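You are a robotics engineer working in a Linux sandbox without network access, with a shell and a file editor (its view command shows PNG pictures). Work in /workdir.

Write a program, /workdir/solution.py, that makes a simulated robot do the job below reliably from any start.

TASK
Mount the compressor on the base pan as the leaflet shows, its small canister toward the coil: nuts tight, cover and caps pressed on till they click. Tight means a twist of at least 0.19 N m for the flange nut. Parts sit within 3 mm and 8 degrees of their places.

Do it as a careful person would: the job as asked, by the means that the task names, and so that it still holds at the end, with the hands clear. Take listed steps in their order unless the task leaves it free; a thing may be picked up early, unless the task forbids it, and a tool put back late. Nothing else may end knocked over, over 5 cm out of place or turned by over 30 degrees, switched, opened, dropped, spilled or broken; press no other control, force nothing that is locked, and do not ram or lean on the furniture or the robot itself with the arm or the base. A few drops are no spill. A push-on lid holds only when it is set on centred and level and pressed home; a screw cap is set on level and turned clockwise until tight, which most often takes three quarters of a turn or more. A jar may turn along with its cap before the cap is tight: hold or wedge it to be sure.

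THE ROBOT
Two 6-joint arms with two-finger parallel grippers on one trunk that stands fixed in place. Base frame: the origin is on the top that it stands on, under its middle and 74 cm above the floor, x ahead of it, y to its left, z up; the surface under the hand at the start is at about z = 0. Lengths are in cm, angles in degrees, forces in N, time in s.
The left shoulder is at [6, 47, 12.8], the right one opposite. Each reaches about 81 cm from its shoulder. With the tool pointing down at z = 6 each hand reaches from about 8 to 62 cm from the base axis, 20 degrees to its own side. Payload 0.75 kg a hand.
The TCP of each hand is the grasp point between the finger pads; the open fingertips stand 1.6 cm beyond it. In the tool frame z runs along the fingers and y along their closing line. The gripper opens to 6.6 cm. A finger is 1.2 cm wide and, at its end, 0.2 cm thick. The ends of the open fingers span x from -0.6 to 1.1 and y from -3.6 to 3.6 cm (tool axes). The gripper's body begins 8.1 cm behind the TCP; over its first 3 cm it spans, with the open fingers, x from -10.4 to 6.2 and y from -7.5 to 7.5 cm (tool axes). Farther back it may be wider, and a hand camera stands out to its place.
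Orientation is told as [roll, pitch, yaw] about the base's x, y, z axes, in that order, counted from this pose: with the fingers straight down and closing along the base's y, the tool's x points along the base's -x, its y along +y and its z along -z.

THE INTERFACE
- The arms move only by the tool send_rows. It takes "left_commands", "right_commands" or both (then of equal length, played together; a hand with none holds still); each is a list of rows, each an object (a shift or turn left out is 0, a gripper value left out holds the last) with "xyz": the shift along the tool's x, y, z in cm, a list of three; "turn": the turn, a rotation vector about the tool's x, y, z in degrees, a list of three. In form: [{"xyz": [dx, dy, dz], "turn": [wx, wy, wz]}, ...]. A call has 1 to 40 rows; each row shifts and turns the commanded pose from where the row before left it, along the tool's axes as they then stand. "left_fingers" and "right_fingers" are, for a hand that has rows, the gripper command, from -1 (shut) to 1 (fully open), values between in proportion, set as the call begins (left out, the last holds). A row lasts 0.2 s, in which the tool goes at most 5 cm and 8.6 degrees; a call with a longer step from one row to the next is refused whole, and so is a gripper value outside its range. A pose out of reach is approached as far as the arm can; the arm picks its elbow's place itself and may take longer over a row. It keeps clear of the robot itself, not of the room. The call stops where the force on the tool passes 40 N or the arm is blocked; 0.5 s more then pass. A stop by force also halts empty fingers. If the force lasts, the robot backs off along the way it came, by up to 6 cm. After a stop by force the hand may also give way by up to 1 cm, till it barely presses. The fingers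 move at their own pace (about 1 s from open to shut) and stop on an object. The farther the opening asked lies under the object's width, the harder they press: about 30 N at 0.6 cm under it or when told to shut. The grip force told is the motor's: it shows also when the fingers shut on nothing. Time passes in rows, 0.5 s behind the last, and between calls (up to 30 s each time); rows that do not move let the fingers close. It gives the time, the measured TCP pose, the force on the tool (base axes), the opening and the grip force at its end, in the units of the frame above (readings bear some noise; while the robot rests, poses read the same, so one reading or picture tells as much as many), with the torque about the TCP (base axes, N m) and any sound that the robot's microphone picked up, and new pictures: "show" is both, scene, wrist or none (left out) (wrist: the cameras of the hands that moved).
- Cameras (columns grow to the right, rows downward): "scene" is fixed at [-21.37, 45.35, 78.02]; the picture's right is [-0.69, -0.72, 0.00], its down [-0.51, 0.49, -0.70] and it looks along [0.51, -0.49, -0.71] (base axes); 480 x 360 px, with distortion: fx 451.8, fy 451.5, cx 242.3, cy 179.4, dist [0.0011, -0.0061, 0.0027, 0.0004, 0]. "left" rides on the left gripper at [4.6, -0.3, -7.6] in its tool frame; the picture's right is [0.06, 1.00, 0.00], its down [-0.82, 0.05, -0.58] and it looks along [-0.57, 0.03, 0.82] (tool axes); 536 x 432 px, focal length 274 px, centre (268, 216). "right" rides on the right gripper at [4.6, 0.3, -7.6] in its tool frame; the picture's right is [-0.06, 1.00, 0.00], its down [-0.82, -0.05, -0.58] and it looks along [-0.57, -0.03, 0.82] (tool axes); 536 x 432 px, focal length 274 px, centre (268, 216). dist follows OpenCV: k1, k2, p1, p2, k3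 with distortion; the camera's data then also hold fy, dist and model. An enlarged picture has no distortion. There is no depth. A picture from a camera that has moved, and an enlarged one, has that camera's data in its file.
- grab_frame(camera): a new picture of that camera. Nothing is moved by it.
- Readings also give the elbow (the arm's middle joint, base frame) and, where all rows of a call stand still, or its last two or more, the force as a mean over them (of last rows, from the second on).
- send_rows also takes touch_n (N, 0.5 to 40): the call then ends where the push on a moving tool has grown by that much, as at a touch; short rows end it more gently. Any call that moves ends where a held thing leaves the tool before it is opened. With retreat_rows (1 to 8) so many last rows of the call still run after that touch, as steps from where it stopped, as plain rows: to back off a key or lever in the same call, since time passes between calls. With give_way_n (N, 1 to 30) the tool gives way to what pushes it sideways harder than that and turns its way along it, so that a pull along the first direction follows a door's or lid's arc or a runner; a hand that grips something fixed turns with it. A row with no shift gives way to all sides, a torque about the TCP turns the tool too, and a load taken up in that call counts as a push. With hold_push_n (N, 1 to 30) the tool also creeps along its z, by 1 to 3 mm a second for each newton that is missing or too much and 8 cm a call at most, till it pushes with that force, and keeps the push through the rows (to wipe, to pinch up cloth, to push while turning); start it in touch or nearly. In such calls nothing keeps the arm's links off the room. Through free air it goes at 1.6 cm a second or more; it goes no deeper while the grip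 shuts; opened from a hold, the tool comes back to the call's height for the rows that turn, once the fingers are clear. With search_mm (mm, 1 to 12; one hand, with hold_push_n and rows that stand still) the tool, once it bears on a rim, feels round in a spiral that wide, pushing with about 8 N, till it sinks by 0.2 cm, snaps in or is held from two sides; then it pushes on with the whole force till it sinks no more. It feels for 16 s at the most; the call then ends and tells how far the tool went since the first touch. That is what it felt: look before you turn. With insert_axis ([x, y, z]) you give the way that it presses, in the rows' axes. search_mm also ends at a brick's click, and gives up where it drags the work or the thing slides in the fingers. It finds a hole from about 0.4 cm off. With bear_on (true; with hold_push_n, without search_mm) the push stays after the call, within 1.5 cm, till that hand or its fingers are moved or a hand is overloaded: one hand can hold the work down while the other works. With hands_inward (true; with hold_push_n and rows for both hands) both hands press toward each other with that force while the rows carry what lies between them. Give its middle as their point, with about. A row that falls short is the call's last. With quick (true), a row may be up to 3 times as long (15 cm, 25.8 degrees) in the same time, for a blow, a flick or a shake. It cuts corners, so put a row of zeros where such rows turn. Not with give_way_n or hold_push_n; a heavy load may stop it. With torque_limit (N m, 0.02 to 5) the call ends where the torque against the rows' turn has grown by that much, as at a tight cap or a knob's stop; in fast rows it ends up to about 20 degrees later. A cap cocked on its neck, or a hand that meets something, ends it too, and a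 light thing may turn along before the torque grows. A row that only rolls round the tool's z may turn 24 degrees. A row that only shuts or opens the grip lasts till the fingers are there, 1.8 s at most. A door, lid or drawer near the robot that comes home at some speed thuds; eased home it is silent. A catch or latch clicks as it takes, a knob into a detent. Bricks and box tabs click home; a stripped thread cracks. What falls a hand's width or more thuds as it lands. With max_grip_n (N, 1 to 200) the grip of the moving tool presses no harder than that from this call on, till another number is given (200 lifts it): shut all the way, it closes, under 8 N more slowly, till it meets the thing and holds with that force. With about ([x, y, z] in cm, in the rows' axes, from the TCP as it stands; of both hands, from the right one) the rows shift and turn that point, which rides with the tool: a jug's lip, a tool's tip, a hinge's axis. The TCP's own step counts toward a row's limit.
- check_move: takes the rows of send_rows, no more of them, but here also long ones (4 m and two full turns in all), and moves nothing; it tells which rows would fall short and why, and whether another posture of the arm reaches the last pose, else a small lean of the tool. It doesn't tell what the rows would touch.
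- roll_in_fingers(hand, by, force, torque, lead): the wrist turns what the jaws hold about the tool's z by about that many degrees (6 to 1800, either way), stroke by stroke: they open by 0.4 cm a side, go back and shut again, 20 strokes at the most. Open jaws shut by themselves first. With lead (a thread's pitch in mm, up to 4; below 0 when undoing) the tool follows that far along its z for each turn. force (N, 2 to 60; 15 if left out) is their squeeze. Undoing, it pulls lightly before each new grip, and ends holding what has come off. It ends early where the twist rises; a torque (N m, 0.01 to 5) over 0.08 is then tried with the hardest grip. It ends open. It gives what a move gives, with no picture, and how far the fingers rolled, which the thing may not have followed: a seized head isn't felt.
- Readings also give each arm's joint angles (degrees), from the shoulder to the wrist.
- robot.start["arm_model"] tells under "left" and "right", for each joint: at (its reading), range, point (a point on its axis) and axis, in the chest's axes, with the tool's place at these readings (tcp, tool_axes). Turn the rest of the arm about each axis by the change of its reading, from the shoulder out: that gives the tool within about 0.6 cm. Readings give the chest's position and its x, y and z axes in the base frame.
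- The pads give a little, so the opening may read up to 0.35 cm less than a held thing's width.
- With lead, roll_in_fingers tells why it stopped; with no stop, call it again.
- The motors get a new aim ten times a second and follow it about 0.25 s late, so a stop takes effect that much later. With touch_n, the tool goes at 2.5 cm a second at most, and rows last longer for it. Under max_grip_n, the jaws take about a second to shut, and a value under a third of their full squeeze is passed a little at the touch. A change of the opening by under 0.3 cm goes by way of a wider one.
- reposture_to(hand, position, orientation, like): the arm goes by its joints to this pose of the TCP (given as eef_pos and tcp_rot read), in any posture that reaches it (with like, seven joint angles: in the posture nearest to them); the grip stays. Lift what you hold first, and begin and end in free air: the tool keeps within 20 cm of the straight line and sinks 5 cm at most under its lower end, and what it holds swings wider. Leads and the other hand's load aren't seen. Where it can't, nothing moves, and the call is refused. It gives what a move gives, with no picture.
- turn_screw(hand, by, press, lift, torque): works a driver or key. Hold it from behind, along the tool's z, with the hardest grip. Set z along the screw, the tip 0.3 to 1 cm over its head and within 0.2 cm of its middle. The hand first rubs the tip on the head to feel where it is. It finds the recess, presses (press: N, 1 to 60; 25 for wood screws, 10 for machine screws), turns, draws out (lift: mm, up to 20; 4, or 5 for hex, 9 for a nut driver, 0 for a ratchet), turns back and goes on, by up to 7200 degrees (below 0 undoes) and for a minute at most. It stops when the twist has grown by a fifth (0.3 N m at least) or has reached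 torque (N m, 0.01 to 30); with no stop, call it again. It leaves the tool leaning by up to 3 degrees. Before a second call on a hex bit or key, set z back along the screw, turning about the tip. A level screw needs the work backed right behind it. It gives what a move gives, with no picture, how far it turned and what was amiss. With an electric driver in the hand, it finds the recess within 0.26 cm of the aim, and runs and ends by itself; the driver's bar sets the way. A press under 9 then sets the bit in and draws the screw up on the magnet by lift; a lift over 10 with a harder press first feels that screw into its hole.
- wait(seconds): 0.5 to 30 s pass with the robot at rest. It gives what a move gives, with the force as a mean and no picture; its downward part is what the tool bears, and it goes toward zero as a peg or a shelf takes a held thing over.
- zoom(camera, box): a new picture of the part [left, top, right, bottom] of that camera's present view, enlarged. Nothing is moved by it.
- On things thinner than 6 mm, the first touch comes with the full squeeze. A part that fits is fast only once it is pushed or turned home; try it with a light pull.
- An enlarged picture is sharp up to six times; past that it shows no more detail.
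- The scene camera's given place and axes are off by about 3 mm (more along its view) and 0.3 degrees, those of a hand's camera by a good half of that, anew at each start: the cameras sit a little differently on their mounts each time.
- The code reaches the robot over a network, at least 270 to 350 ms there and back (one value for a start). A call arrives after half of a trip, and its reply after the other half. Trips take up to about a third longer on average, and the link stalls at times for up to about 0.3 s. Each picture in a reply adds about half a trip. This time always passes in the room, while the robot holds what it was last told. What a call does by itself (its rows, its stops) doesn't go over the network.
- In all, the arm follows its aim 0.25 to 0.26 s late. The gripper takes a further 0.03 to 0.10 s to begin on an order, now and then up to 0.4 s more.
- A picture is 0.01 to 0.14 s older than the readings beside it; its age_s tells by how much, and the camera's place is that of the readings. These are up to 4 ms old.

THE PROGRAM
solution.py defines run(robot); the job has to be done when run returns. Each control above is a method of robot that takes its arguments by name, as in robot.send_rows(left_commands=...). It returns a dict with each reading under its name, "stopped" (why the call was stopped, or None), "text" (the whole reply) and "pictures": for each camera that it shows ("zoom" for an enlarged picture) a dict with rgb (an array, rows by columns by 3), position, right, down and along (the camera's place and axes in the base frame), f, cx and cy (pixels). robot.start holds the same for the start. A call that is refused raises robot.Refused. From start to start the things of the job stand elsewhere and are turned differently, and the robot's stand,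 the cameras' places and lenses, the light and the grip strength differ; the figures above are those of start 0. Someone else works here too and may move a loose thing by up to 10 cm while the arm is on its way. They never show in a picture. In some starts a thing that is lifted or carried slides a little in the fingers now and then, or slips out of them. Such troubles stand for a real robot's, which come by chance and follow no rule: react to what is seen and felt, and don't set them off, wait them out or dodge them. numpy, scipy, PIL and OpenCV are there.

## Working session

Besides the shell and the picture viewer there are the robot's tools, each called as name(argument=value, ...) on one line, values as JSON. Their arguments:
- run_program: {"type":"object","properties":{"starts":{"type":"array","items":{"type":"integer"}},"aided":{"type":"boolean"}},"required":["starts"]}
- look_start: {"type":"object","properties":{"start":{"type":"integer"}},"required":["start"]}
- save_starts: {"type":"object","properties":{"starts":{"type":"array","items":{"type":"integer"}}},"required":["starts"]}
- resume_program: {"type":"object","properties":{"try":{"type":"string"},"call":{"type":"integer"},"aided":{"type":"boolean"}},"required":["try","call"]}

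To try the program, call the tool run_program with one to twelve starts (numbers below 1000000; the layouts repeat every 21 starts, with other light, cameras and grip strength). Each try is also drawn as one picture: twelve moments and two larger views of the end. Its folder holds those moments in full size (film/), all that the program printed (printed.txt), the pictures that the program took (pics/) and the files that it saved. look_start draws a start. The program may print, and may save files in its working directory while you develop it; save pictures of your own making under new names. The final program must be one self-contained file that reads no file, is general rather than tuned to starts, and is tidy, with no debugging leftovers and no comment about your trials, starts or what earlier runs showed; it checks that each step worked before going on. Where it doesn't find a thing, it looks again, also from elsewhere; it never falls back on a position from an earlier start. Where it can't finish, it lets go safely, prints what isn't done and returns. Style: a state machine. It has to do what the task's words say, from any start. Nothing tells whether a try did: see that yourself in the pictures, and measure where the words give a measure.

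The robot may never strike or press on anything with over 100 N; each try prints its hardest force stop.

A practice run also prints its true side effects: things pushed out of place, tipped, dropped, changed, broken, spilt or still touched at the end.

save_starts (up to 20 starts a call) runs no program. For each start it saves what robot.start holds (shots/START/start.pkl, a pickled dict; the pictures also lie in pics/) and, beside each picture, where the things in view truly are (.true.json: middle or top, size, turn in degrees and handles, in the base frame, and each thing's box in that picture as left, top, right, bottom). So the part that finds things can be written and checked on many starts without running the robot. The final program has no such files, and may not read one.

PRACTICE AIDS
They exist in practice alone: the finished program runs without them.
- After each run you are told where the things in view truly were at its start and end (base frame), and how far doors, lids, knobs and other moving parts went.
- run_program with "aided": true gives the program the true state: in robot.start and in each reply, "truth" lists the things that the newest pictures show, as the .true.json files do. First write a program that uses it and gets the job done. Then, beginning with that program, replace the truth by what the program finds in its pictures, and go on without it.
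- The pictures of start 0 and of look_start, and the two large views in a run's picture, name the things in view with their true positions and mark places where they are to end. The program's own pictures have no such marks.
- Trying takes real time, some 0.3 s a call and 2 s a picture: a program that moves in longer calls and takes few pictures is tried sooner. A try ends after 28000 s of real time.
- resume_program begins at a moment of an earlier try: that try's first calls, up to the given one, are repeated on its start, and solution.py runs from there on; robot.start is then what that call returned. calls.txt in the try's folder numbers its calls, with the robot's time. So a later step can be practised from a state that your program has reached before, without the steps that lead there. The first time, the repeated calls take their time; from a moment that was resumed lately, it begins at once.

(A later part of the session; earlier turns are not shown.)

```bash
cd /workdir && cat src/e_estimate.py src/f_scene.py
```

```text
# ---------------------------------------------------------------- calibration

@dataclass(eq=False)
class Mark:
    """A thing for as long as it stays in one place. Its spread tells how far it may be from where it was expected."""
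    pose: np.ndarray
    spread: tuple
    latest: Fit = None

    def __post_init__(self):
        self.expected = self.pose

    @property
    def seen(self):
        """The pose as the latest picture gives it, which is the most exact one near that picture's posture."""
        return self.pose if self.latest is None else self.latest.stance.camera @ self.latest.pose


class Calibration:
    """Finds the arms' errors and the marks' poses together, from all the fits so far."""

    def __init__(self, arms):
        self.arms, self.sightings, self.slots, self.size = arms, [], {}, 0
        for arm in arms:
            self.enter(arm, len(ERROR_SPREAD))
        self.solve()

    def enter(self, unknown, count):
        self.slots[unknown] = np.arange(self.size, self.size + count)
        self.size += count

    @staticmethod
    def wobble(pose):
        """The covariance of what the arms' errors leave unexplained of a pose in a camera's frame."""
        return np.diag(np.repeat([0.035 + 0.0015 * np.linalg.norm(pose[:3, 3]), 0.15], 3) ** 2)

    @staticmethod
    def slopes(stance, mark):
        return twice(stance.camera).T @ np.c_[-stance.arm.slopes(stance.joints, stance.load, mark.pose[:3, 3]), np.eye(6)]

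    def predict(self, view, mark):
        """A mark's pose in a view's camera, and its covariance."""
        if mark in self.slots:
            index = np.r_[self.slots[view.arm], self.slots[mark]]
            known = self.covariance[np.ix_(index, index)]
        else:
            index = self.slots[view.arm]
            known = block_diag(self.covariance[np.ix_(index, index)], np.diag(np.square(mark.spread)))
        pose, slopes = inverse(view.camera) @ mark.pose, self.slopes(view, mark)
        return pose, slopes @ known @ slopes.T + self.wobble(pose)

    def add(self, mark, fit):
        if mark not in self.slots:
            self.enter(mark, 6)
        covariance = np.linalg.inv(fit.normal + np.diag(np.repeat([0.1, 1e-3], 3)))
        weight = np.linalg.inv(covariance + self.wobble(fit.pose))
        self.sightings.append((mark, fit, covariance @ fit.right, weight))
        mark.latest = fit
        self.solve()

    def solve(self):
        marks = [unknown for unknown in self.slots if unknown not in self.arms]
        for doubt in (0, 0.1, 0.1):
            firmness = np.concatenate([ERROR_SPREAD] * len(self.arms) + [mark.spread for mark in marks]) ** -2.0
            strain = [-arm.errors for arm in self.arms] + [gap(mark.pose, mark.expected) for mark in marks]
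            normal, right = np.diag(firmness), firmness * np.concatenate(strain)
            for mark, fit, offset, weight in self.sightings:
                miss = gap(inverse(fit.stance.camera) @ mark.pose, fit.pose) + offset
                slopes, index = self.slopes(fit.stance, mark), np.r_[self.slots[fit.stance.arm], self.slots[mark]]
                weight = weight / (1 + doubt * miss @ weight @ miss)
                normal[np.ix_(index, index)] += slopes.T @ weight @ slopes
                right[index] += slopes.T @ weight @ miss
            self.covariance = np.linalg.inv(normal)
            step = self.covariance @ right
            for arm in self.arms:
                arm.errors = arm.errors + step[self.slots[arm]]
            for mark in marks:
                mark.pose = nudge(mark.pose, step[self.slots[mark]])


# ---------------------------------------------------------------- what is where

STANDING = (1.0, 1.0, 0.02, 0.2, 0.2)
IN_FINGERS = (0.25, 0.05, 0.2, 1.5, 3.0, 2.5)
GREYS = ("dark", "grey", "pale")
SHAKEN, SEATED = (0.25, 0.25, 0.1, 0.2, 0.2, 1.0), (0.3, 0.3, 0.2, 1.0, 1.0, 1.5)


@dataclass(eq=False)
class Part:
    """A thing on the table. While a hand holds it, its grip is its pose in that tool's frame."""
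    kind: Kind
    mark: Mark
    grip: np.ndarray = None
    seat: Seat = None

    @property
    def pose(self):
        return self.mark.seen

    @property
    def middle(self):
        return apply(self.pose, (0, 0, self.kind.height / 2))

    def solids(self):
        pose = self.pose
        return [solid.at(pose) for solid in self.kind.shape.solids]


def on_mat(places):
    return (np.abs(places[..., 0] - 27) < 38) & (np.abs(places[..., 1]) < 64)


TABLE = np.stack(np.meshgrid(np.arange(-10, 65), np.arange(-63, 64), 0.0, indexing="ij"), axis=-1)[:, :, 0]
SPOTS = TABLE.reshape(-1, 3)


def robot_solids():
    """The camera's pole and the feet of both arms."""
    pieces = [cylinder(5.6, 0, 5), cylinder(4.4, 5, 10), cylinder(1.9, 10, 90)]
    for x, y, _ in SHOULDERS.values():
        pieces += [cylinder(10.5, 0, 1.2, x, y), cylinder(7, 0, 17, x, y), box(x - 21, x, y - 7, y + 7, 0, 9)]
    return [Solid(piece) for piece in pieces]


def colours_of(view):
    """A mask for each colour, with the white balance taken from the green mat."""
    rows, columns = np.mgrid[0:view.rgb.shape[0]:4, 0:view.rgb.shape[1]:4]
    some = view.smooth[::4, ::4]
    mat = on_mat(view.on_level(np.stack([columns, rows], axis=-1), 0)) & (view.clear[::4, ::4] > 0)
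    mat &= (some[..., 1] > 1.12 * some[..., 0]) & (some[..., 1] > 0.9 * some[..., 2]) & (some[..., 1] > 60)
    balance = np.median(some[mat], axis=0) if mat.sum() > 100 else (118, 160, 139)
    red, green, blue = np.moveaxis(view.smooth / balance * (0.74, 1, 0.87), -1, 0)
    grey = (red > 0.84 * green) & (red < 1.2 * green) & (blue > 0.74 * green)
    return {"mat": (red < 0.84 * green) & (blue > 0.72 * green) & (blue < 1.05 * green) & (green > 0.38),
            "dark": (grey & (green < 0.64)) | (np.maximum(red, blue) < 0.27),
            "grey": grey | (np.maximum(red, blue) < 0.27),
            "pale": grey & (green > 0.8),
            "red": (red > 1.4 * green) & (blue > 0.72 * green),
            "brass": (red > green) & (blue < 0.68 * green),
            "blue": (blue > 1.2 * green) & (blue > 1.5 * red) & (blue > 0.3)}


def patches(view, colours, kind):
    """The places of the patches that have a kind's colour and size, each with a merit."""
    labels, _ = ndimage.label(ndimage.binary_closing(colours[kind.colour]) & (view.clear > 0))
    found = []
    for number, window in enumerate(ndimage.find_objects(labels), 1):
        window = tuple(slice(max(0, side.start - 7), side.stop + 7) for side in window)
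        patch = labels[window] == number
        place = view.on_level(np.argwhere(patch).mean(axis=0)[::-1] + (window[1].start, window[0].start), 0.7 * kind.height)
        ray = apply(inverse(view.camera), place)
        size = patch.sum() * ray[2] ** 3 / np.linalg.norm(ray) / view.f ** 2 / (kind.width * kind.height)
        if patch.sum() < 8 or not 0.4 < size < 2.6 or not on_mat(place):
            continue
        distance = ndimage.distance_transform_edt(~patch)
        ground = colours["mat"] | (colours["grey"] & ~colours[kind.colour])
        alone = (ground[window] & (view.clear[window] > 0))[(distance > 4) & (distance < 7)].mean()
        if alone > (0.6 if kind.colour in GREYS else 0.3):
            merit = alone ** 3 * np.exp(-4 * np.log(size / 1.2) ** 2) * min(1, 40 / np.linalg.norm(ray)) ** 2
            found.append((merit, place * (1, 1, 0)))
    return found


def share_of(views, colour, points):
    """For each row of points, the share of its clear sights in which it has a colour."""
    hits = sights = 0
    for view, colours in views:
        placed = apply(inverse(view.camera), points)
        pixels = view.project(placed)
        clear = (view.at(view.clear, pixels) > 0) & (placed[..., 2] > 3)
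        hits, sights = hits + (clear & view.at(colours[colour], pixels)).mean(axis=-1), sights + clear.mean(axis=-1)
    return hits / (sights + 0.3)


def find_column(views, colour, heights, radius):
    """Where on the mat something of a colour stands that fills a column, if anywhere."""
    shares = share_of(views, colour, SPOTS[:, None] + np.concatenate([circle(radius, z, count=5) for z in heights]))
    shares *= (np.abs(SPOTS[:, 1]) < 57) * np.minimum(1, 0.5 + share_of(views, "mat", SPOTS[:, None] + circle(9, count=8)))
    near = np.linalg.norm(SPOTS - SPOTS[shares.argmax()], axis=1) < 4
    return SPOTS[near & (shares > 0.9 * shares.max())].mean(axis=0) if shares.max() > 0.4 else None


def find_oblong(views, depth, width, yaws):
    """The pose of a pale oblong that has the mat before it and at its ends, if there is one."""
    paleness = share_of(views, "pale", TABLE[:, :, None]) - share_of(views, "mat", TABLE[:, :, None])
    offsets = np.moveaxis(np.mgrid[-27:28, -27:28, 0:1], 0, -1)[:, :, 0]
    found = [(0.35, None)]
    for yaw in yaws:
        x, y, _ = np.moveaxis(apply(turn(z=-yaw), offsets), -1, 0)
        level, abreast = np.abs(x) < depth / 2, np.abs(y) < width / 2
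        zones = level & abreast, level & (np.abs(np.abs(y) - width / 2 - 2) < 2), abreast & (np.abs(x + depth / 2 + 1.5) < 1.5)
        kernel = sum(weight * zone / zone.sum() for weight, zone in zip((0.5, -0.25, -0.25), zones))
        scores = cv2.filter2D(paleness, -1, kernel, borderType=cv2.BORDER_CONSTANT)
        found.append((scores.max(), upright(SPOTS[scores.argmax()], yaw)))
    return max(found, key=lambda match: match[0])[1]


def mask(views, solids, margin):
    for (view, _), solid in itertools.product(views, solids):
        view.hide(apply(inverse(view.camera), swollen(solid.corners, margin)))


class Scene:
    """What is known of the things on the table, and the looking that keeps it true."""

    def __init__(self, arms):
        self.calibration = Calibration(arms)
        self.fixtures, self.parts, self.mirages = robot_solids(), [], []
        self.bare = np.zeros((0, 3))

    def the(self, kind):
        return next((part for part in self.parts if part.kind is kind), None)

    def loose(self, kind):
        return [part for part in self.parts if part.kind is kind and part.seat is None]

    def open_seats(self):
        return [seat for seat in SEATS if all(part.seat is not seat for part in self.parts)]

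    def forget(self, part):
        self.parts.remove(part)
        if part.mark.latest is None:
            self.mirages.append((part.kind, part.middle))

    def where(self, seat):
        return self.the(seat.host).pose @ seat.pose if seat.host else seat.pose

    def solids(self, *without):
        standing = [part for part in self.parts if part.grip is None and part not in without]
        return self.fixtures + [solid for part in standing for solid in part.solids()]

    def floor_at(self, place):
        """The height of the mat, the pan's floor or the rack at a place."""
        floors = [part.solids()[0] for part in self.parts if part.kind in (PAN, RACK)]
        under = [floor for floor in floors if floor.distance(np.r_[place[:2], floor.middle[2]]) < 0]
        return max([0.0] + [floor.corners[:, 2].max() for floor in under])

    def enter(self, kind, pose):
        pose = shift(z=self.floor_at(pose[:3, 3])) @ pose
        self.parts.append(Part(kind, Mark(pose, STANDING + (8 if kind.period else 0.01 if kind.hold else 3,))))
        return self.parts[-1]

    def view(self, arm, about=None, margin=0.0):
        """A new picture; it is enlarged around points in the camera's frame, if there are any."""
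        (focal, centre, size), window = arm.lens, None
        if about is not None:
            pixels = centre + focal * about[:, :2] / np.maximum(about[:, 2:], 1)
            rim = margin * focal / np.maximum(about[:, 2:], 5)
            low, high = (pixels - rim).min(axis=0).clip(0, size), (pixels + rim).max(axis=0).clip(0, size)
            span = np.ceil(np.clip(((high - low) / size).max(), 1 / 6, 1) * size)
            corner = np.clip((low + high - span) // 2, 0, size - span)
            window = [int(value) for value in (*corner, *corner + span)]
        view = View(arm.picture(window), arm)
        for corners in finger_corners(arm.width):
            view.hide(apply(inverse(arm.mount), swollen(corners, 0.05)))
        return view

    def find_fingers(self, arm):
        """Finds the camera's true place on the hand from where the fingertips show."""
        covariance = np.diag([0.15, 0.15, 0.3, 0.2, 0.2, 0.2]) ** 2
        fit = View(arm.reply["pictures"][arm.hand], arm).fit(fingers_shape(arm.width), [inverse(arm.told_mount)], covariance)
        if fit.quality > 0.7:
            arm.mount = inverse(fit.pose)
        return fit.quality > 0.7

    def close_up(self, arm, kind, pose, margin):
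        """A picture of a part at a pose in the tool's frame. Only a dark part is lost against the fingers behind it."""
        into_camera = inverse(arm.mount)
        view = self.view(arm, apply(into_camera @ pose, kind.shape.points), margin)
        if kind not in (GROMMET, COMPRESSOR, NUT):
            view.clear[2:-2, 2:-2] = 1
            view.blockers = [Solid(corners).at(into_camera) for corners in finger_corners(arm.width + 0.4)]
        return view

    @staticmethod
    def fit_near(view, kind, poses, spread):
        """Fits a part near some poses in the tool's frame."""
        into_camera = inverse(view.arm.mount)
        spread = twice(into_camera) @ spread
        return view.fit(kind.shape, [into_camera @ pose for pose in poses], spread @ spread.T)

    def find_held(self, arm):
        """Measures how the fingers hold a part, which may have slid in them; tells whether it was made out."""
        kind, grip = arm.held.kind, arm.held.grip
        view = self.close_up(arm, kind, grip, 0.9)
        fit = self.fit_near(view, kind, [grip], 0.6 * np.diag(IN_FINGERS))
        if fit.quality < kind.least_quality + 0.25:
            slides = [grip @ shift(z=-slide) for slide in np.arange(0, min(2, kind.height / 2), 0.35)]
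            fit = fit.or_better(self.fit_near(view, kind, slides, 1.5 * np.diag(IN_FINGERS)), 0.05)
        if fit.shows(kind):
            arm.held.grip = arm.mount @ fit.pose
        return fit.shows(kind)

    def find_on_stud(self, arm, nut):
        """Measures a nut that stands between the open fingers."""
        into_tool = inverse(arm.tool)
        view = self.close_up(arm, NUT, into_tool @ nut.pose, 0.9)
        fit = self.fit_near(view, NUT, [into_tool @ nut.pose], twice(into_tool) * (0.3, 0.3, 0.15, 0.2, 0.2, 25))
        if fit.shows(NUT):
            pose = view.camera @ fit.pose
            nut.mark = Mark(upright(pose[:3, 3], yaw_of(pose)), SEATED)
        return fit.shows(NUT)

    def mount(self, part=None, seat=None):
        """Notes a part on its seat. All that is mounted rides on the pan, which may have been pushed a little."""
        if part:
            part.seat = seat
        self.the(PAN).mark = Mark(self.the(PAN).pose, SHAKEN)
        for seat, part in itertools.product(SEATS, self.parts):
            if part.seat is seat:
                part.mark = Mark(self.where(seat), SEATED)

    def follow_pan(self, arm):
        self.mount()
        if not self.look(arm, self.the(PAN)):
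            self.find_pan(self.view(arm))
        self.mount()

    def find(self, view, part, shape=None):
        """Fits a part to a picture near where it should be, and learns from that."""
        kind, mark, into_camera = part.kind, part.mark, inverse(view.camera)
        guess, covariance = self.calibration.predict(view, mark)
        unturned = mark.latest is None and mark.spread[5] >= 8
        guesses = [guess @ turn(z=yaw) for yaw in np.arange(0, kind.period, 15)] if unturned else [guess]
        view.blockers = [solid.at(into_camera) for solid in self.solids(part)]
        view.blockers += [solid.at(inverse(view.arm.mount) @ view.arm.held.grip) for solid in view.arm.held_solids()]
        fit = view.fit(shape or kind.shape, guesses, covariance, 4 if mark.latest else 8)
        if fit.quality < kind.least_quality + 0.1:
            freer = covariance + np.diag(np.repeat([0.4, 2.5], 3) ** 2)
            fit = fit.or_better(view.fit(shape or kind.shape, [fit.guess], freer), 0.1)
        if fit.shows(kind):
            if unturned:
                mark.pose = mark.expected = view.camera @ fit.guess
            self.calibration.add(mark, fit)
        return fit.shows(kind)

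    def look(self, arm, part, shape=None):
        points = apply(inverse(arm.tool @ arm.mount) @ part.pose, (shape or part.kind.shape).points)
        return self.find(self.view(arm, points, 0.8 if part.mark.latest else 0.8 + 2 * part.mark.spread[0]), part, shape)

    def find_pan(self, view):
        """Finds the pan by its blue coil, wherever it stands."""
        labels, count = ndimage.label(ndimage.binary_closing(colours_of(view)["blue"] & (view.clear > 0), iterations=2))
        if count:
            coil = view.on_level(np.argwhere(labels == np.bincount(labels.ravel())[1:].argmax() + 1)[:, ::-1], 4.5)
            known, self.parts = self.parts, [part for part in self.parts if part.kind is not PAN and not part.seat]
            for yaw in sorted(range(-90, 91, 10), key=abs):
                pose = upright(coil.mean(axis=0) * (1, 1, 0), yaw) @ shift(-8, 0, 0.28)
                pan = Part(PAN, Mark(pose, (2.5, 2.5, 0.01, 0.05, 0.05, 2)))
                if self.find(view, pan):
                    known = [pan] + [part for part in known if part.kind is not PAN]
                    break
            self.parts = known

    def confirm(self, views, kind, pose):
        """Enters a large thing and measures it in the pictures that show it best."""
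        part = self.enter(kind, pose)
        points = apply(pose, kind.shape.solids[0].corners)
        for view, _ in sorted(views, key=lambda pair: -share_of([pair], kind.colour, (points + points.mean(axis=0)) / 2))[:3]:
            self.find(view, part)
        return part

    def find_fixtures(self, views):
        """Notes the leaflet, the nut driver and the rack, to keep clear of them, and where the mat is bare."""
        self.bare = SPOTS[share_of(views, "mat", SPOTS[:, None]) > 0.5]
        leaflet = find_oblong(views, 3, 42, range(-44, 45, 2))
        if leaflet is not None:
            mask(views, self.confirm(views, LEAFLET, leaflet @ shift(-2)).solids(), 0.7)
        driver = find_column(views, "brass", (12, 13.5, 15, 16.5), 0.7)
        if driver is not None:
            self.fixtures += [Solid(cylinder(3.4, 0, 1, *driver[:2])), Solid(cylinder(2.0, 0, 18.3, *driver[:2]))]
            mask(views, self.fixtures[-2:], 0.3)
        rack = find_oblong(views, 3.6, 15, range(-90, 90, 10))
        if rack is not None:
            self.confirm(views, RACK, rack)

    def is_taken(self, kind, place):
        """Whether a patch at a place is accounted for."""
        if any(kind is other and apart(place, mirage) < 2 for other, mirage in self.mirages):
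            return True
        if kind.colour in GREYS[1:] and self.the(RACK) and self.the(RACK).solids()[0].distance(place) < 1:
            return True
        alike = GREYS if kind.colour in GREYS else (kind.colour,)
        return any(apart(place, part.middle) < (7.5 if part.kind is COMPRESSOR else part.kind.width / 2 + 1.2)
                   for part in self.parts if part.kind.colour in alike and part.kind.hold)

    def find_parts(self, views):
        """Enters the job's parts, as far as they are missing and the pictures show them."""
        if not self.the(COMPRESSOR):
            place = find_column(views, "grey", (1.5, 3.5, 5.5, 7.5), 1.9)
            if place is not None:
                mask(views, self.confirm(views, COMPRESSOR, frame(place)).solids(), 0.7)
        for kind in (COVER, GROMMET, NUT, PROTECTOR, BLUE_CAP, RED_CAP):
            found = [patch for view, colours in views for patch in patches(view, colours, kind)]
            while sum(part.kind is kind for part in self.parts) < sum(seat.kind is kind for seat in SEATS):
                found = [patch for patch in found if not self.is_taken(kind, patch[1])]
                if not found:
                    break
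                groups = [[patch for patch in found if apart(patch[1], place) < 1.8] for _, place in found]
                merits, places = zip(*max(groups, key=lambda group: sum(merit for merit, _ in group)))
                self.enter(kind, frame(np.average(places, axis=0, weights=merits)))

    def take_stock(self, views):
        """Enters all that is missing, as far as some pictures show it."""
        views = [(view, colours_of(view)) for view in views]
        if not self.the(PAN):
            for view, _ in sorted(views, key=lambda pair: -np.sum(pair[1]["blue"] & (pair[0].clear > 0)))[:6]:
                self.find(view, self.the(PAN)) if self.the(PAN) else self.find_pan(view)
        large = self.solids(*[part for part in self.parts if part.kind.height < 3])
        mask(views, [solid for solid in large if solid.middle[2] > 0.45 or not self.the(COMPRESSOR)], 0.3)
        if not len(self.bare):
            self.find_fixtures(views)
        self.find_parts(views)
```

```bash
cd /workdir && cat src/g_plan.py
```

```text
# ---------------------------------------------------------------- planning

LEANS = (-30, -20, -10, 0, 10, 20, 29, 36)
STROKES = (30, 40, 50, 60, 90, 120)
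HAND_PIECES = (box(-1.9, 1.9, -7.5, 7.5, -9.4, -8.1), box(-3.4, 2.8, -7.5, 7.5, -12, -9.4), box(4.2, 6.4, -1.5, 1.5, -12, -6.7),
               box(-10.7, -3.4, -2.6, 2.6, -13.2, -9.3), cylinder(4.5, -22, -12))
HAND_SKIN = np.concatenate([skin(piece, 1.5) for piece in HAND_PIECES])
FINGER_SKIN = np.concatenate([skin(piece, spacing) for piece, spacing in zip(finger_corners(0.02), (0.55, 0.55, 1.2, 1.2))])


def grip_of(kind, yaw, lean):
    """A part's pose in the frame of a tool that is turned about it and leans about the closing line."""
    tool = turn(z=yaw) @ turn(y=180 + lean) @ frame(-PINCH)
    return inverse(shift(z=kind.hold - apply(tool, finger_corners(0)[0])[:, 2].min()) @ tool)


def opening_for(kind):
    return min(6.6, kind.width + 1.4)


def grip_yaws(kind, fine):
    """The turns with which the fingers may go round a part, each with its cost."""
    if kind is COMPRESSOR:
        return [(half + yaw, 0) for half in (0, 180) for yaw in range(-30, 31, 5 if fine else 15)]
    if kind is NUT and fine:
        return [(yaw, abs(wrap(yaw, 60)) / 12) for yaw in range(0, 360, 5) if yaw % 60 != 30]
    return [(yaw, 0) for yaw in np.arange(0, 360, kind.period or (5 if fine else 20))]


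def seat_yaws(seat):
    """The turns with which a part may go onto a seat."""
    return np.arange(0, 360, seat.kind.period if seat.kind.period > 90 else 5 if seat.kind is NUT else 15)


def outlook(arm, x, y, yaw, lean):
    """The joint angles for a high pose on an arm's own side, from which its camera looks along a yaw."""
    side = np.sign(arm.shoulder[1])
    return arm.posture(upright((x, y * side, 30), yaw * side) @ turn(y=180), lean)


def home_of(arm):
    return outlook(arm, 28, 46, 0, 0)


@dataclass
class Plan:
    """Which arm takes a part, by which grip, and to which seat."""
    cost: float = np.inf
    part: Part = None
    arm: Arm = None
    grip: np.ndarray = None
    seat: Seat = None
    stroke: float = 0.0


def cheapest(plans):
    return min(plans, key=lambda plan: plan.cost, default=Plan())


class Room:
    """The free room among some solids, for a hand that is open to a width and may hold a part."""

    def __init__(self, solids, width, held=None):
        self.solids = solids
        self.middles, self.radii = np.array([s.middle for s in solids]), np.array([s.radius for s in solids])
        self.points = np.r_[HAND_SKIN, FINGER_SKIN + np.sign(FINGER_SKIN) * (0, width / 2, 0)]
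        for solid in held.kind.shape.solids if held else ():
            self.points = np.r_[self.points, apply(held.grip, skin(solid.corners, 1.0))]
        self.needs = np.r_[0.05 + 0.04 * np.linalg.norm(self.points - PINCH, axis=1), np.full(16, 4.0)]

    def gaps(self, arm, joints):
        """The arm's distances from the table and from each solid near it, less what it needs for its errors."""
        frames = arm.true_frames(joints, arm.load)
        shoulder, elbow, wrist = (pose[:3, 3] for pose in frames[1:4])
        points = np.r_[apply(frames[-1], self.points), np.linspace((shoulder + 2 * elbow) / 3, elbow, 4), np.linspace(elbow, wrist, 12)]
        near = (points ** 2).sum(axis=1) - 2 * self.middles @ points.T < ((self.radii + 4) ** 2 - (self.middles ** 2).sum(axis=1))[:, None]
        gaps = [(solid.distance(points[some]) - self.needs[some]).min() for solid, some in zip(self.solids, near) if some.any()]
        return np.array(gaps + [(points[:, 2] - self.needs).min() + 0.2])

    def cost(self, arm, tools):
        """How awkward the worst of some tool poses is, by the joints' limits and by what stands near."""
        postures = np.array([arm.joints_for(tool) for tool in tools])
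        spare = np.minimum(postures - JOINT_RANGE[0], JOINT_RANGE[1] - postures).min(axis=0)
        if spare.min() < 0 or np.ptp(postures, axis=0).max() > 150:
            return np.inf
        worst = 0
        for joints in postures:
            gaps = self.gaps(arm, joints)
            if gaps.min() < 0:
                return np.inf
            worst = max(worst, 2 * np.exp(-gaps / 0.35).sum())
        return worst + np.sum((1, 1, 3, 1, 1, 1) * np.maximum(0, 1 - spare / (10, 10, 25, 10, 10, 10)) ** 2)

    def is_free(self, arm, path, margin):
        """Whether a path keeps a margin, or else at its ends at least the room that it has there."""
        places = np.array([joint_frames(joints)[-1][:3, 3] for joints in path])
        ends = [self.gaps(arm, path[end]).min() - 0.25 + 0.1 * np.linalg.norm(places - places[end], axis=1) for end in (0, -1)]
        return all(self.gaps(arm, joints).min() > min(margin, *need) for joints, *need in zip(path, *ends))

    def route(self, arm, goal, lowest):
        """Joint angles that lead up, across at the lowest free level and down to a goal."""
        def ladder(joints, level):
            tool = arm.true_frames(joints, arm.load)[-1]
            rise = max(0, level - tool[2, 3])
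            lifts = np.linspace(0, rise, 1 + int(np.ceil(rise / 1.5)))[1:]
            return [joints] + [arm.posture(shift(z=lift) @ tool) for lift in lifts]

        def across(start, end):
            return list(np.linspace(start, end, 2 + int(np.abs((end - start) / (2, 2, 3, 5, 5, 7)).max())))

        for margin, detour, level in itertools.product((1.5, 0.6, 0.1), (False, True), np.arange(lowest, 33, 2.5)):
            up, down = ladder(arm.joints, level), ladder(goal, level)[::-1]
            stops = [up[-1], *[home_of(arm)] * detour, down[0]]
            path = up + [joints for leg in zip(stops, stops[1:]) for joints in across(*leg)] + down
            if self.is_free(arm, path, margin):
                return path[1:]
        return None


class Planner:
    """Chooses how to move one part."""

    def __init__(self, scene, arms, part, setbacks):
        self.scene, self.arms, self.part, self.kind, self.setbacks = scene, arms, part, part.kind, setbacks
        self.room = Room(scene.solids(part), opening_for(part.kind))
        self.known = {}

    def whim(self, arm, lean, yaw):
        """An added cost that is different after each setback, so that other ways get their turn."""
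        return 0.3 * max(0, self.setbacks - 1) * (1 + np.sin(self.setbacks * (arm.shoulder[1] + lean / 9) + np.radians(yaw)))

    def placing(self, arm, grip, seat):
        """The cost of the best turn with which a gripped part can go onto a seat, and that turn."""
        poses, tool = [self.scene.where(seat) @ shift(z=z) for z in (0.15, seat.mouth + 1.5)], inverse(grip)
        return min((self.room.cost(arm, [pose @ turn(z=yaw) @ tool for pose in poses]), yaw) for yaw in seat_yaws(seat))

    def turning(self, seat):
        """The best plan to turn a nut on its stud. Its grip is that in the middle of the stroke."""
        poses, plans = [self.scene.where(seat) @ shift(z=z) for z in (0.15, seat.mouth + 1.5)], []
        for arm, lean in itertools.product(self.arms, LEANS):
            grips = [grip_of(NUT, yaw, lean) for yaw in range(0, 360, 5)]
            costs = [self.room.cost(arm, [pose @ inverse(grip) for pose in poses]) + self.whim(arm, lean, 0) for grip in grips]
            for stroke in STROKES:
                worst = ndimage.maximum_filter1d(costs, stroke // 5 + 1, mode="wrap")
                plans.append(Plan(worst.min() + 240 / stroke, self.part, arm, grips[worst.argmin()], seat, stroke))
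        return cheapest(plans)

    def direct(self, pose, seat, fine=False):
        """The best plan to bring the part from a pose to a seat in one grip."""
        plans = []
        for arm, lean, (yaw, cost) in itertools.product(self.arms, LEANS, grip_yaws(self.kind, fine)):
            key = arm, seat, lean, yaw if self.kind is COMPRESSOR else 0
            if self.known.get(key) == np.inf or apart(arm.shoulder, pose[:3, 3]) > 72:
                continue
            grip = grip_of(self.kind, yaw, lean)
            tool = pose @ inverse(grip)
            cost += self.room.cost(arm, [tool, shift(z=3) @ tool]) + (lean - 5) ** 2 / 800 + self.whim(arm, lean, yaw)
            if cost < np.inf:
                    self.known[key] = self.placing(arm, grip_of(self.kind, key[3], lean), seat)[0]
                cost += self.known[key] + np.abs(arm.joints_for(tool) - arm.joints).sum() / 1500
                plans.append(Plan(cost, self.part, arm, grip, seat))
        return cheapest(plans)

    def rests(self, arms):
        """Seats on some bare spots of the mat that these arms reach, the best first."""
        spots = self.scene.bare
        reaches = np.array([np.linalg.norm((spots - arm.shoulder)[:, :2], axis=1) for arm in arms])
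        room = np.min([solid.distance(spots + height * UP) for solid in self.room.solids for height in (0.2, 3)], axis=0)
        room -= np.linalg.norm(self.kind.shape.points[:, :2], axis=1).max()
        costs = np.where(room > 0.7, np.abs(reaches - 40).max(axis=0).clip(5) / 4 + 4 * np.exp(-room / 1.5), np.inf)
        found = []
        while len(found) < 3 and costs.min(initial=np.inf) < np.inf:
            found.append(spots[costs.argmin()])
            costs[np.linalg.norm(spots - found[-1], axis=1) < 5] = np.inf
        yaws = range(0, int(self.kind.period), 30) if self.kind.period > 90 else (0,)
        return [Seat(self.kind, None, upright(spot, yaw)) for spot in found for yaw in yaws]

    def parking(self, arm):
        """The best plan to set a held part down on the mat."""
        grip = self.part.grip
        return cheapest([Plan(self.placing(arm, grip, rest)[0], self.part, arm, grip, rest) for rest in self.rests([arm])])

    def plan(self, seat, fine=False):
        """The best plan for a seat; it leads to a rest on the mat if that makes the way much easier."""
        best = self.direct(self.part.pose, seat, fine)
        for arms in (self.arms, self.arms[:1], self.arms[1:]):
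            for rest in self.rests(arms) if best.cost > (3 if arms is self.arms else 9) else ():
                onward = self.direct(rest.pose, seat)
                if onward.cost + 1.5 < best.cost:
                    relay = self.direct(self.part.pose, rest, fine)
                    relay.cost += onward.cost + 1.5
                    best = cheapest([best, relay])
        return best if fine or best.cost < 9 else self.plan(seat, True)

    def viewpoint(self, arm, seat, tool):
        """A pose beside a tool pose from which the camera sees the seat past the held part."""
        landmark, host = seat.landmark, self.scene.the(seat.host).pose
        screens = [solid.at(self.part.grip) for solid in self.kind.shape.solids] + [Solid(c) for c in finger_corners(arm.width)]
        weights = np.exp(-np.linalg.norm(landmark.points - apply(seat.pose, seat.mouth * UP), axis=1) / 2)
        options = []
        for way in np.r_[circle(1.5, count=8), circle(2.5, count=8), circle(3.5, count=8)]:
            pose = frame(way) @ tool
            points = apply(inverse(pose) @ host, landmark.points)
            rays = apply(inverse(arm.mount), points)
            seen = (np.abs(rays[:, :2] / rays[:, 2:]) < (0.9, 0.72)).all(axis=1)
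            seen &= ~np.any([screen.hides(points, arm.mount[:3, 3], 0.35) for screen in screens], axis=0)
            options.append((self.room.cost(arm, [pose]) - 6 * np.average(seen, weights=weights) + 0.3 * np.linalg.norm(way), pose))
        return min(options, key=lambda option: option[0])[1]
```

```bash
cd /workdir && cat src/h_job.py tools/z_dev.py tools/build.py tools/ed.py
```

```text
# ---------------------------------------------------------------- the job

OUTLOOKS = ((30, 42, 10, 0), (33, 40, 170, 15), (22, 20, -70, 5), (16, 10, -15, 15), (38, 14, -150, 25))
HIGH, LOW = 16.0, 5.5
PATIENCE = 10
TWIST = 0.3  # N m


class Setback(Exception):
    """A step did not work out."""


class Job:
    """The state machine. Each state is a method that returns the next one."""

    def __init__(self, robot):
        self.robot, self.arms = robot, [Arm(robot, hand) for hand in HANDS]
        self.scene = Scene(self.arms)
        self.arm, self.part, self.goal, self.plan, self.yaw = self.arms[0], None, SEATS[0], None, 0.0
        self.anchor, self.counts = None, Counter()

    def run(self):
        state = self.survey
        while state:
            state = self.step(state)

    def step(self, state):
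        try:
            return state()
        except (Setback, self.robot.Refused) as setback:
            print(f"{self.goal.kind.name}, {state.__name__}: {setback}")
            return self.recover if self.count("setbacks") < PATIENCE else self.finish

    # ------------------------------------------------------------ what several states share

    def count(self, event):
        """Counts an event; gives how often it came before at the present seat."""
        self.counts[self.goal, event] += 1
        return self.counts[self.goal, event] - 1

    @property
    def planner(self):
        return Planner(self.scene, self.arms, self.part)

    @property
    def target(self):
        return self.scene.where(self.plan.seat) @ turn(z=self.yaw)

    def travel(self, goal, lowest):
        path = Room(self.scene.solids(), self.arm.width, self.arm.held).route(self.arm, goal, lowest)
        if path is None:
            raise Setback("there is no free way")
        if not self.arm.follow(path):
            raise Setback("the arm was stopped on its way")

    def travel_to(self, tool, lowest=HIGH):
        near = apart(tool[:3, 3], self.arm.tool[:3, 3]) < 5
        self.travel(np.clip(self.arm.joints_for(tool), *JOINT_RANGE), 0.0 if near else lowest)

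    def use(self, arm):
        if arm is not self.arm:
            self.travel(home_of(self.arm), HIGH)
        self.arm = arm

    def measure_grip(self):
        if not self.scene.find_held(self.arm):
            raise Setback("the part is not in the fingers")

    def wrench(self, angle, offset=ORIGIN):
        """The tool's pose at an angle of its stroke about the nut."""
        return frame(self.part.pose[:3, 3] + offset, self.target) @ turn(z=angle) @ inverse(self.plan.grip)

    def swing(self, end, width, step=7.5, pull=ORIGIN, **options):
        """Sets the fingers to a width and then turns the hand about the stud."""
        arm = self.arm
        start = yaw_of(inverse(self.target) @ arm.tool @ self.plan.grip)
        shares = np.linspace(0, 1, 2 + int(abs(end - start) / step))[1:]
        path = [arm.joints_for(self.wrench(start + share * (end - start), share * pull)) for share in shares]
        return arm.follow([arm.joints] * 2 + path, width=width, **options)

    def reach_back(self, stroke, look=True):
        self.swing(stroke / 2, NUT.width + 1)
        if look and not self.scene.find_on_stud(self.arm, self.part):
            raise Setback("the nut is not between the fingers")

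    def twist(self, stroke, step, torque):
        """Makes one stroke with the nut, drawing the loose pan back to its place; tells whether the torque was met."""
        arm, place, point = self.arm, self.part.pose[:3, 3], self.plan.grip[:3, 3]
        if np.linalg.norm(apply(arm.tool, point) - place) > 0.2:
            arm.bring(point, place)
        pull = np.clip(0.25 * (self.anchor - place), -0.25, 0.25) * (1, 1, 0)
        self.swing(-stroke / 2, 0, step, pull, torque_limit=torque)
        arm.lead = arm.slack
        if abs(arm.width - NUT.width) > 0.4:
            raise Setback("the fingers missed the nut")
        return "torque" in str(arm.reply["stopped"])

    # ------------------------------------------------------------ states

    def survey(self):
        """Calibrates the hands' cameras and finds the things on the table."""
        scene, views = self.scene, []
        for arm in self.arms:
            arm.follow([arm.joints - (0, 8, 0, 0, 0, 0), home_of(arm)])
            arm.open(6.6, show="wrist")
            arm.read_mount()
            scene.find_fingers(arm)
        for arm in self.arms:
            for place in OUTLOOKS:
                arm.follow([outlook(arm, *place)])
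                views.append(scene.view(arm))
            arm.follow([home_of(arm)])
        scene.take_stock(views)
        return self.choose

    def search(self):
        """Looks over one half of the table for what is missing, each time from other sides."""
        rounds = self.count("searches")
        if rounds >= PATIENCE:
            return self.finish
        self.use(self.arms[self.arm is self.arms[0]] if rounds else self.arm)
        self.arm.open(6.6)
        views = []
        for x, y, yaw, lean in OUTLOOKS:
            self.travel(outlook(self.arm, x, y, yaw + 110 * (rounds // 2), lean), HIGH)
            views.append(self.scene.view(self.arm))
        self.scene.take_stock(views)
        return self.choose

    def choose(self):
        """Takes the leaflet's next step and the part that is easiest to bring there."""
        if not self.scene.open_seats():
            return self.finish
        self.goal = self.scene.open_seats()[0]
        parts = self.scene.loose(self.goal.kind)
        if not parts:
            return self.search
        self.plan = cheapest([Planner(self.scene, self.arms, part).plan(self.goal) for part in parts])
        if self.plan.cost == np.inf:
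            raise Setback("no hand can bring the part to its seat")
        self.part = self.plan.part
        return self.approach

    def approach(self):
        self.use(self.plan.arm)
        arm, part = self.arm, self.part
        above = shift(z=max(6, part.kind.height - part.kind.hold + 2))
        hover = above @ part.pose @ inverse(self.plan.grip)
        arm.open(6.6)
        self.travel_to(hover)
        if not self.scene.look(arm, part):
            self.scene.forget(part)
            raise Setback("the part is not where it was seen")
        self.plan = self.planner.plan(self.goal)
        if self.plan.cost == np.inf:
            raise Setback("no hand can bring the part to its seat")
        change = gap(hover, above @ part.pose @ inverse(self.plan.grip))
        settled = self.plan.arm is arm and np.linalg.norm(change / np.repeat([2, 12], 3)) < 1
        return self.grasp if settled or self.count("approaches") > 3 else self.approach

    def grasp(self):
        self.use(self.plan.arm)
        arm, part, grip = self.arm, self.part, self.plan.grip
        above = min(part.kind.height - part.kind.hold, 2.6) + 0.7
        arm.open(opening_for(part.kind))
        self.travel_to(shift(z=above + 0.5) @ part.pose @ inverse(grip))
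        if not self.scene.look(arm, part):
            raise Setback("the part is not under the hand")
        pinch = apply(part.pose @ inverse(grip), PINCH)
        arm.bring(PINCH, pinch + (above + 0.4) * UP)
        if arm.lower(PINCH, pinch, 0.45) > 0.25 or apart(apply(arm.tool, PINCH), pinch) > 0.25:
            raise Setback("the fingers did not get round the part")
        arm.open(0)
        if not -0.45 < arm.width - part.kind.width < 0.3:
            raise Setback("the fingers missed the part")
        part.grip, arm.held = inverse(arm.tool) @ part.pose, part
        part.grip[1, 3] = 0
        self.measure_grip()
        return self.carry

    def carry(self):
        arm, part, seat = self.arm, self.part, self.plan.seat
        arm.load = part.kind.load
        arm.rise(2.5)
        self.measure_grip()
        cost, self.yaw = self.planner.placing(arm, part.grip, seat)
        if cost == np.inf:
            raise Setback("the part sits badly in the fingers")
        tool = shift(z=seat.mouth + 1.5) @ self.target @ inverse(part.grip)
        self.travel_to(self.planner.viewpoint(arm, seat, tool) if seat.host else tool, LOW + part.kind.hold)
        return self.align

    def align(self):
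        """Measures the part and its seat from close by, and turns the part to suit."""
        arm, part, seat = self.arm, self.part, self.plan.seat
        for _ in range(4):
            self.measure_grip()
            if seat.host and not self.scene.look(arm, self.scene.the(seat.host), seat.landmark):
                raise Setback("the seat is not where it was seen")
            pose = arm.tool @ part.grip
            miss = gap(pose, self.target)[3:]
            if np.linalg.norm(miss / (1.5, 1.5, 0.5 if part.kind is COMPRESSOR else 1.5)) < 1:
                break
            arm.follow(arm.line(arm.tool, frame(pose[:3, 3], self.target) @ inverse(part.grip)))
        return self.insert

    def insert(self):
        """Lowers the part onto its seat; where it is held up at the mouth, it is lifted and tried close beside."""
        arm, seat, point, place = self.arm, self.plan.seat, self.part.grip[:3, 3], self.target[:3, 3]
        arm.clicked = False
        for offset in np.r_[[ORIGIN], circle(0.1, count=5)]:
            arm.bring(point, place + offset + (seat.mouth + 1.2) * UP)
            arm.lower(point, place + offset + (seat.mouth + 0.3) * UP)
            if arm.lower(point, place + offset + max(0, seat.mouth - 0.5) * UP, 0.2) < 0.2:
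                break
            arm.relax()
        else:
            raise Setback("the part does not go onto its seat")
        if not seat.threaded and arm.lower(point, place + offset - 0.1 * UP, 0.3, 0.05) > 0.4 and not seat.clicks:
            raise Setback("the part does not go down")
        return self.press if seat.clicks else self.release

    def press(self):
        arm = self.arm
        for force in range(8, 33, 4):
            if arm.clicked:
                return self.release
            arm.push(self.part.grip[:3, 3], -force * UP)
        print("no click")
        return self.release

    def release(self):
        arm, part = self.arm, self.part
        arm.relax()
        self.scene.find_held(arm)
        part.mark = Mark(arm.tool @ part.grip, SEATED)
        arm.let_go(opening_for(part.kind))
        arm.rise(3)
        return self.check

    def check(self):
        part, seat = self.part, self.plan.seat
        if not self.scene.look(self.arm, part):
            raise Setback("the part is not where it was set down")
        print("off", gap(self.target, part.pose).round(2))
        if seat.threaded:
            return self.straddle
        if seat.host:
            self.scene.mount(part, seat)
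        return self.choose

    def straddle(self):
        """Brings the open fingers round a nut that sits on its stud."""
        self.plan, self.yaw = self.planner.turning(self.goal), 0.0
        if self.plan.cost == np.inf:
            raise Setback("there is no room to turn the nut")
        self.use(self.plan.arm)
        arm, nut, point = self.arm, self.part, self.plan.grip[:3, 3]
        arm.open(opening_for(NUT))
        self.travel_to(self.wrench(0, 1.6 * UP))
        if not self.scene.find_on_stud(arm, nut):
            raise Setback("the nut is not on its stud")
        self.anchor = nut.pose[:3, 3]
        arm.bring(point, self.anchor + 1.4 * UP)
        if arm.lower(point, self.anchor, 0.45) > 0.25:
            raise Setback("the fingers did not get round the nut")
        return self.run_down

    def run_down(self):
        """Turns the nut down its stud by a few strokes, or till it resists."""
        rounds = self.count("rounds")
        if rounds % 3 == 2:
            self.scene.follow_pan(self.arm)
        for stroke in range(5):
            self.reach_back(self.plan.stroke, look=stroke == 0)
            if self.twist(self.plan.stroke, 7.5, 0.6 * TWIST):
                return self.tighten
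        return self.run_down if 5 * rounds * self.plan.stroke < 2800 else self.tighten

    def tighten(self):
        """Twists the nut slowly; it is tight once it stands still under the full twist."""
        if self.count("twists") > 3 * PATIENCE:
            return self.finish
        stroke, nut = min(self.plan.stroke, 40), self.part
        self.reach_back(stroke)
        before = yaw_of(nut.pose)
        met = self.twist(stroke, 3, TWIST)
        self.reach_back(stroke)
        if abs(wrap(before - yaw_of(nut.pose), NUT.period)) > 6:
            return self.tighten if met else self.run_down
        if not met and self.count("slips") < 2:
            return self.tighten
        self.swing(0, opening_for(NUT))
        self.arm.rise(3)
        self.scene.follow_pan(self.arm)
        self.scene.mount(nut, self.goal)
        return self.choose

    def recover(self):
        """Frees the hand after a setback."""
        arm = self.arm
        arm.relax()
        if arm.held and self.scene.find_held(arm):
            return self.carry
        if arm.held:
            self.scene.forget(arm.held)
        arm.let_go(min(6.6, arm.width + 1.2))
        arm.rise(3)
        return self.choose

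    def finish(self):
        for seat in self.scene.open_seats():
            print(f"Not done: {seat.kind.name}")
        try:
            self.travel(home_of(self.arm), HIGH)
        except Setback:
            pass


def run(robot):
    Job(robot).run()


# ================================================================ development wrapper
import pickle, os, time as _time, base64, zlib, builtins, traceback, io
np.set_printoptions(suppress=True, precision=2, linewidth=200)
class DevRobot:
    def __init__(s, robot):
        s.r, s.start, s.Refused, s.n, s.t, s.truth = robot, robot.start, robot.Refused, 0, 0, []
    def __getattr__(s, name):
        def call(**k):
            s.n += 1
            r = getattr(s.r, name)(**k)
            s.t = r.get("time_s", s.t)
            if r.get("truth") and r.get("pictures"): s.truth = r["truth"]
            if name == "send_rows":
                h = "left" if "left_commands" in k else "right"
                extra = [l for l in r["text"].split("\n") if not l.startswith(("left", "right", "time_s", "chest"))]
                CALLS.write(f"{s.n} t{s.t} {h[0]} rows{len(k[h+'_commands'])} {np.sum([c['xyz']+c['turn'] for c in k[h+'_commands']],0)} { {a:b for a,b in k.items() if 'commands' not in a} } pos{r[h+'_eef_pos']} F{r[h+'_force']} T{r[h+'_torque']} w{r[h+'_gripper_width']} g{r[h+'_grip_force']} {r['stopped']} {extra}\n"); CALLS.flush()
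                if r["stopped"] or any(w in r["text"].lower() for w in ("sound", "short", "reach", "heard", "click", "thud")): log("   !!", extra)
            return r
        return call
def log(*a):
    LOG.write(f"[{DEV.n} {DEV.t:.0f}s] " + " ".join(str(x) for x in a) + "\n"); LOG.flush()
def print(*a):
    log("PRINT", *a)
    if a[0] != "off": builtins.print(DEV.n, *a)
_fit = View.fit
def _dev_fit(self, shape, guesses, covariance, keep=4):
    fit = _fit(self, shape, guesses, covariance, keep)
    world = self.camera @ fit.pose
    name = next((k.name for k in globals().values() if isinstance(k, Kind) and k.shape is shape), "landmark")
    kind = next((k for k in globals().values() if isinstance(k, Kind) and k.shape is shape), None)
    extra = ""
    if kind and DEV.truth:
        mid = apply(world, (0, 0, kind.height / 2)); c = [t for t in DEV.truth if kind.name.split()[-1] in t["name"]]
        if c:
            t = min(c, key=lambda t: apart(t["centre"], mid)); extra = f"truth{t['centre']} yaw{t['yaw']} tilt{t['tilt']} err{mid - t['centre']}"
    log(f"   fit {name} q{fit.quality:.2f} shown{fit.shown:.2f} at{world[:3,3]} yaw{yaw_of(world):.1f} tilt{tilt_of(world):.1f} moved{twice(self.camera) @ gap(fit.guess, fit.pose)}", extra)
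    im = np.ascontiguousarray(self.rgb.clip(0, 255).astype(np.uint8)); im[self.clear == 0] = im[self.clear == 0] // 2 + np.array([0, 0, 60], np.uint8)
    for u in self.trace(shape, fit.pose)[1]:
        x, y = np.floor(u).astype(int)
        if 0 <= x < im.shape[1] and 0 <= y < im.shape[0]: im[y:y+2, x:x+2] = (255, 0, 255)
    cv2.putText(im, f"{DEV.n} {name} q{fit.quality:.2f} s{fit.shown:.2f}", (3, 18), 0, .6, (255, 255, 0), 1, cv2.LINE_AA)
    cv2.imwrite(f"fit_{DEV.n:04d}.jpg", im[..., ::-1], [cv2.IMWRITE_JPEG_QUALITY, 88])
    return fit
View.fit = _dev_fit
_lower = Arm.lower
def _dev_lower(self, point, place, *a, **k):
    n = DEV.n; r = _lower(self, point, place, *a, **k); log("   lower", DEV.n - n, "miss", place - apply(self.tool, point), "lead", self.lead); return r
Arm.lower = _dev_lower
_glide = Arm.glide
def _dev_glide(self, *a, **k):
    before = self.tool; r = _glide(self, *a, **k); CALLS.write(f"      glide {a[-1]} went {gap(before, self.tool)} lead {self.lead}\n"); return r
Arm.glide = _dev_glide
def _named():
    d = {n: v for n, v in globals().items() if isinstance(v, (Kind, type)) and (not isinstance(v, type) or v.__module__ == Job.__module__)}
    d.update({f"seat{i}": s for i, s in enumerate(SEATS)}); d["robot"] = DEV; return d
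class _P(pickle.Pickler):
    def persistent_id(s, o): return s.names.get(id(o))
class _U(pickle.Unpickler):
    def persistent_load(s, n): return _named()[n]
_step = Job.step
def _dev_step(self, state):
    name = state.__name__; kind = self.goal.kind.name if self.goal else ""
    plan = self.plan
    log("STATE", name, kind, self.arm.hand, f"w{self.arm.width}", f"cost{plan.cost:.1f} stroke{plan.stroke} lean{np.degrees(np.arcsin(plan.grip[0,2])):.0f} to {'seat%d' % SEATS.index(plan.seat) if plan.seat.host else plan.seat.pose[:3,3]}" if name in ("approach", "grasp", "run_down") and plan.part else "", f"cpu{_time.process_time() - T0:.0f}")
    with open(f"ck_{DEV.n:04d}_{name}.pkl", "wb") as f:
        p = _P(f); p.names = {id(v): n for n, v in _named().items()}; p.dump((self, name, DEV.n))
    if STOP(self, name) or name == "recover" and sum(n for k, n in self.counts.items() if k[1] == "setbacks") > MAXSET: return None
    return _step(self, state)
Job.step = _dev_step
def STOP(job, name): return False
RESUME, MAXSET = None, 4
_swing = Job.swing
def _dev_swing(self, end, *a, **k):
    arm = self.arm; r = _swing(self, end, *a, **k)
    CALLS.write(f"      swing {end} at {yaw_of(inverse(self.target) @ arm.tool @ self.plan.grip):.1f} e {apply(arm.tool,self.plan.grip[:3,3])-self.part.pose[:3,3]}\n"); return r
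Job.swing = _dev_swing
_push = Arm.push
def _dev_push(self, point, force):
    r = _push(self, point, force); log("   push", force, "at", apply(self.tool, point), "F", self.reply[self.hand + "_force"], "lead", self.lead); return r
Arm.push = _dev_push
def run(robot):
    global DEV, LOG, CALLS, T0
    DEV, LOG, CALLS, T0 = DevRobot(robot), open("log.txt", "w"), open("moves.txt", "w"), _time.process_time()
    try:
        if RESUME:
            job, name, DEV.n = _U(io.BytesIO(zlib.decompress(base64.b64decode(RESUME)))).load()
            keep, Arm.read_mount = Arm.read_mount, lambda s: None
            fresh = Job(DEV); Arm.read_mount = keep
            for old, new in [(job, fresh), (job.scene, fresh.scene), *zip(job.arms, fresh.arms)]:
                for k, v in vars(new).items(): vars(old).setdefault(k, v)
            state = getattr(job, name)
            while state: state = job.step(state)
        else:
            Job(DEV).run()
    except Exception:
        log(traceback.format_exc()); raise
"""build.py [final] [checkpoint.pkl] [extra.py ...]"""
import sys,glob,base64,zlib
src=''.join(open(f).read().rstrip()+'\n\n\n' for f in sorted(glob.glob('/workdir/src/[a-y]_*.py'))).rstrip()+'\n'
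if 'final' not in sys.argv:
    src+=open('/workdir/tools/z_dev.py').read()
    for a in sys.argv[1:]:
        src+=f"\nRESUME = {base64.b64encode(zlib.compress(open(a,'rb').read()))!r}\n" if a.endswith('.pkl') else '\n'+open(a).read()
compile(src,'solution.py','exec'); open('/workdir/solution.py','w').write(src); print(len(src),'chars',src.count('\n'),'lines')
def sub(f,a,b,n=1):
    import glob
    f=glob.glob(f'/workdir/src/{f}_*.py')[0] if len(f)==1 else f
    s=open(f).read(); assert a in s,(f,a); open(f,'w').write(s.replace(a,b) if n==0 else s.replace(a,b,n))
def cut(f,a,b,new):
    """replace from the start of a up to (not including) b"""
    import glob
    f=glob.glob(f'/workdir/src/{f}_*.py')[0] if len(f)==1 else f
    s=open(f).read(); i=s.index(a); j=s.index(b,i+1) if b else len(s); open(f,'w').write(s[:i]+new+s[j:])
```

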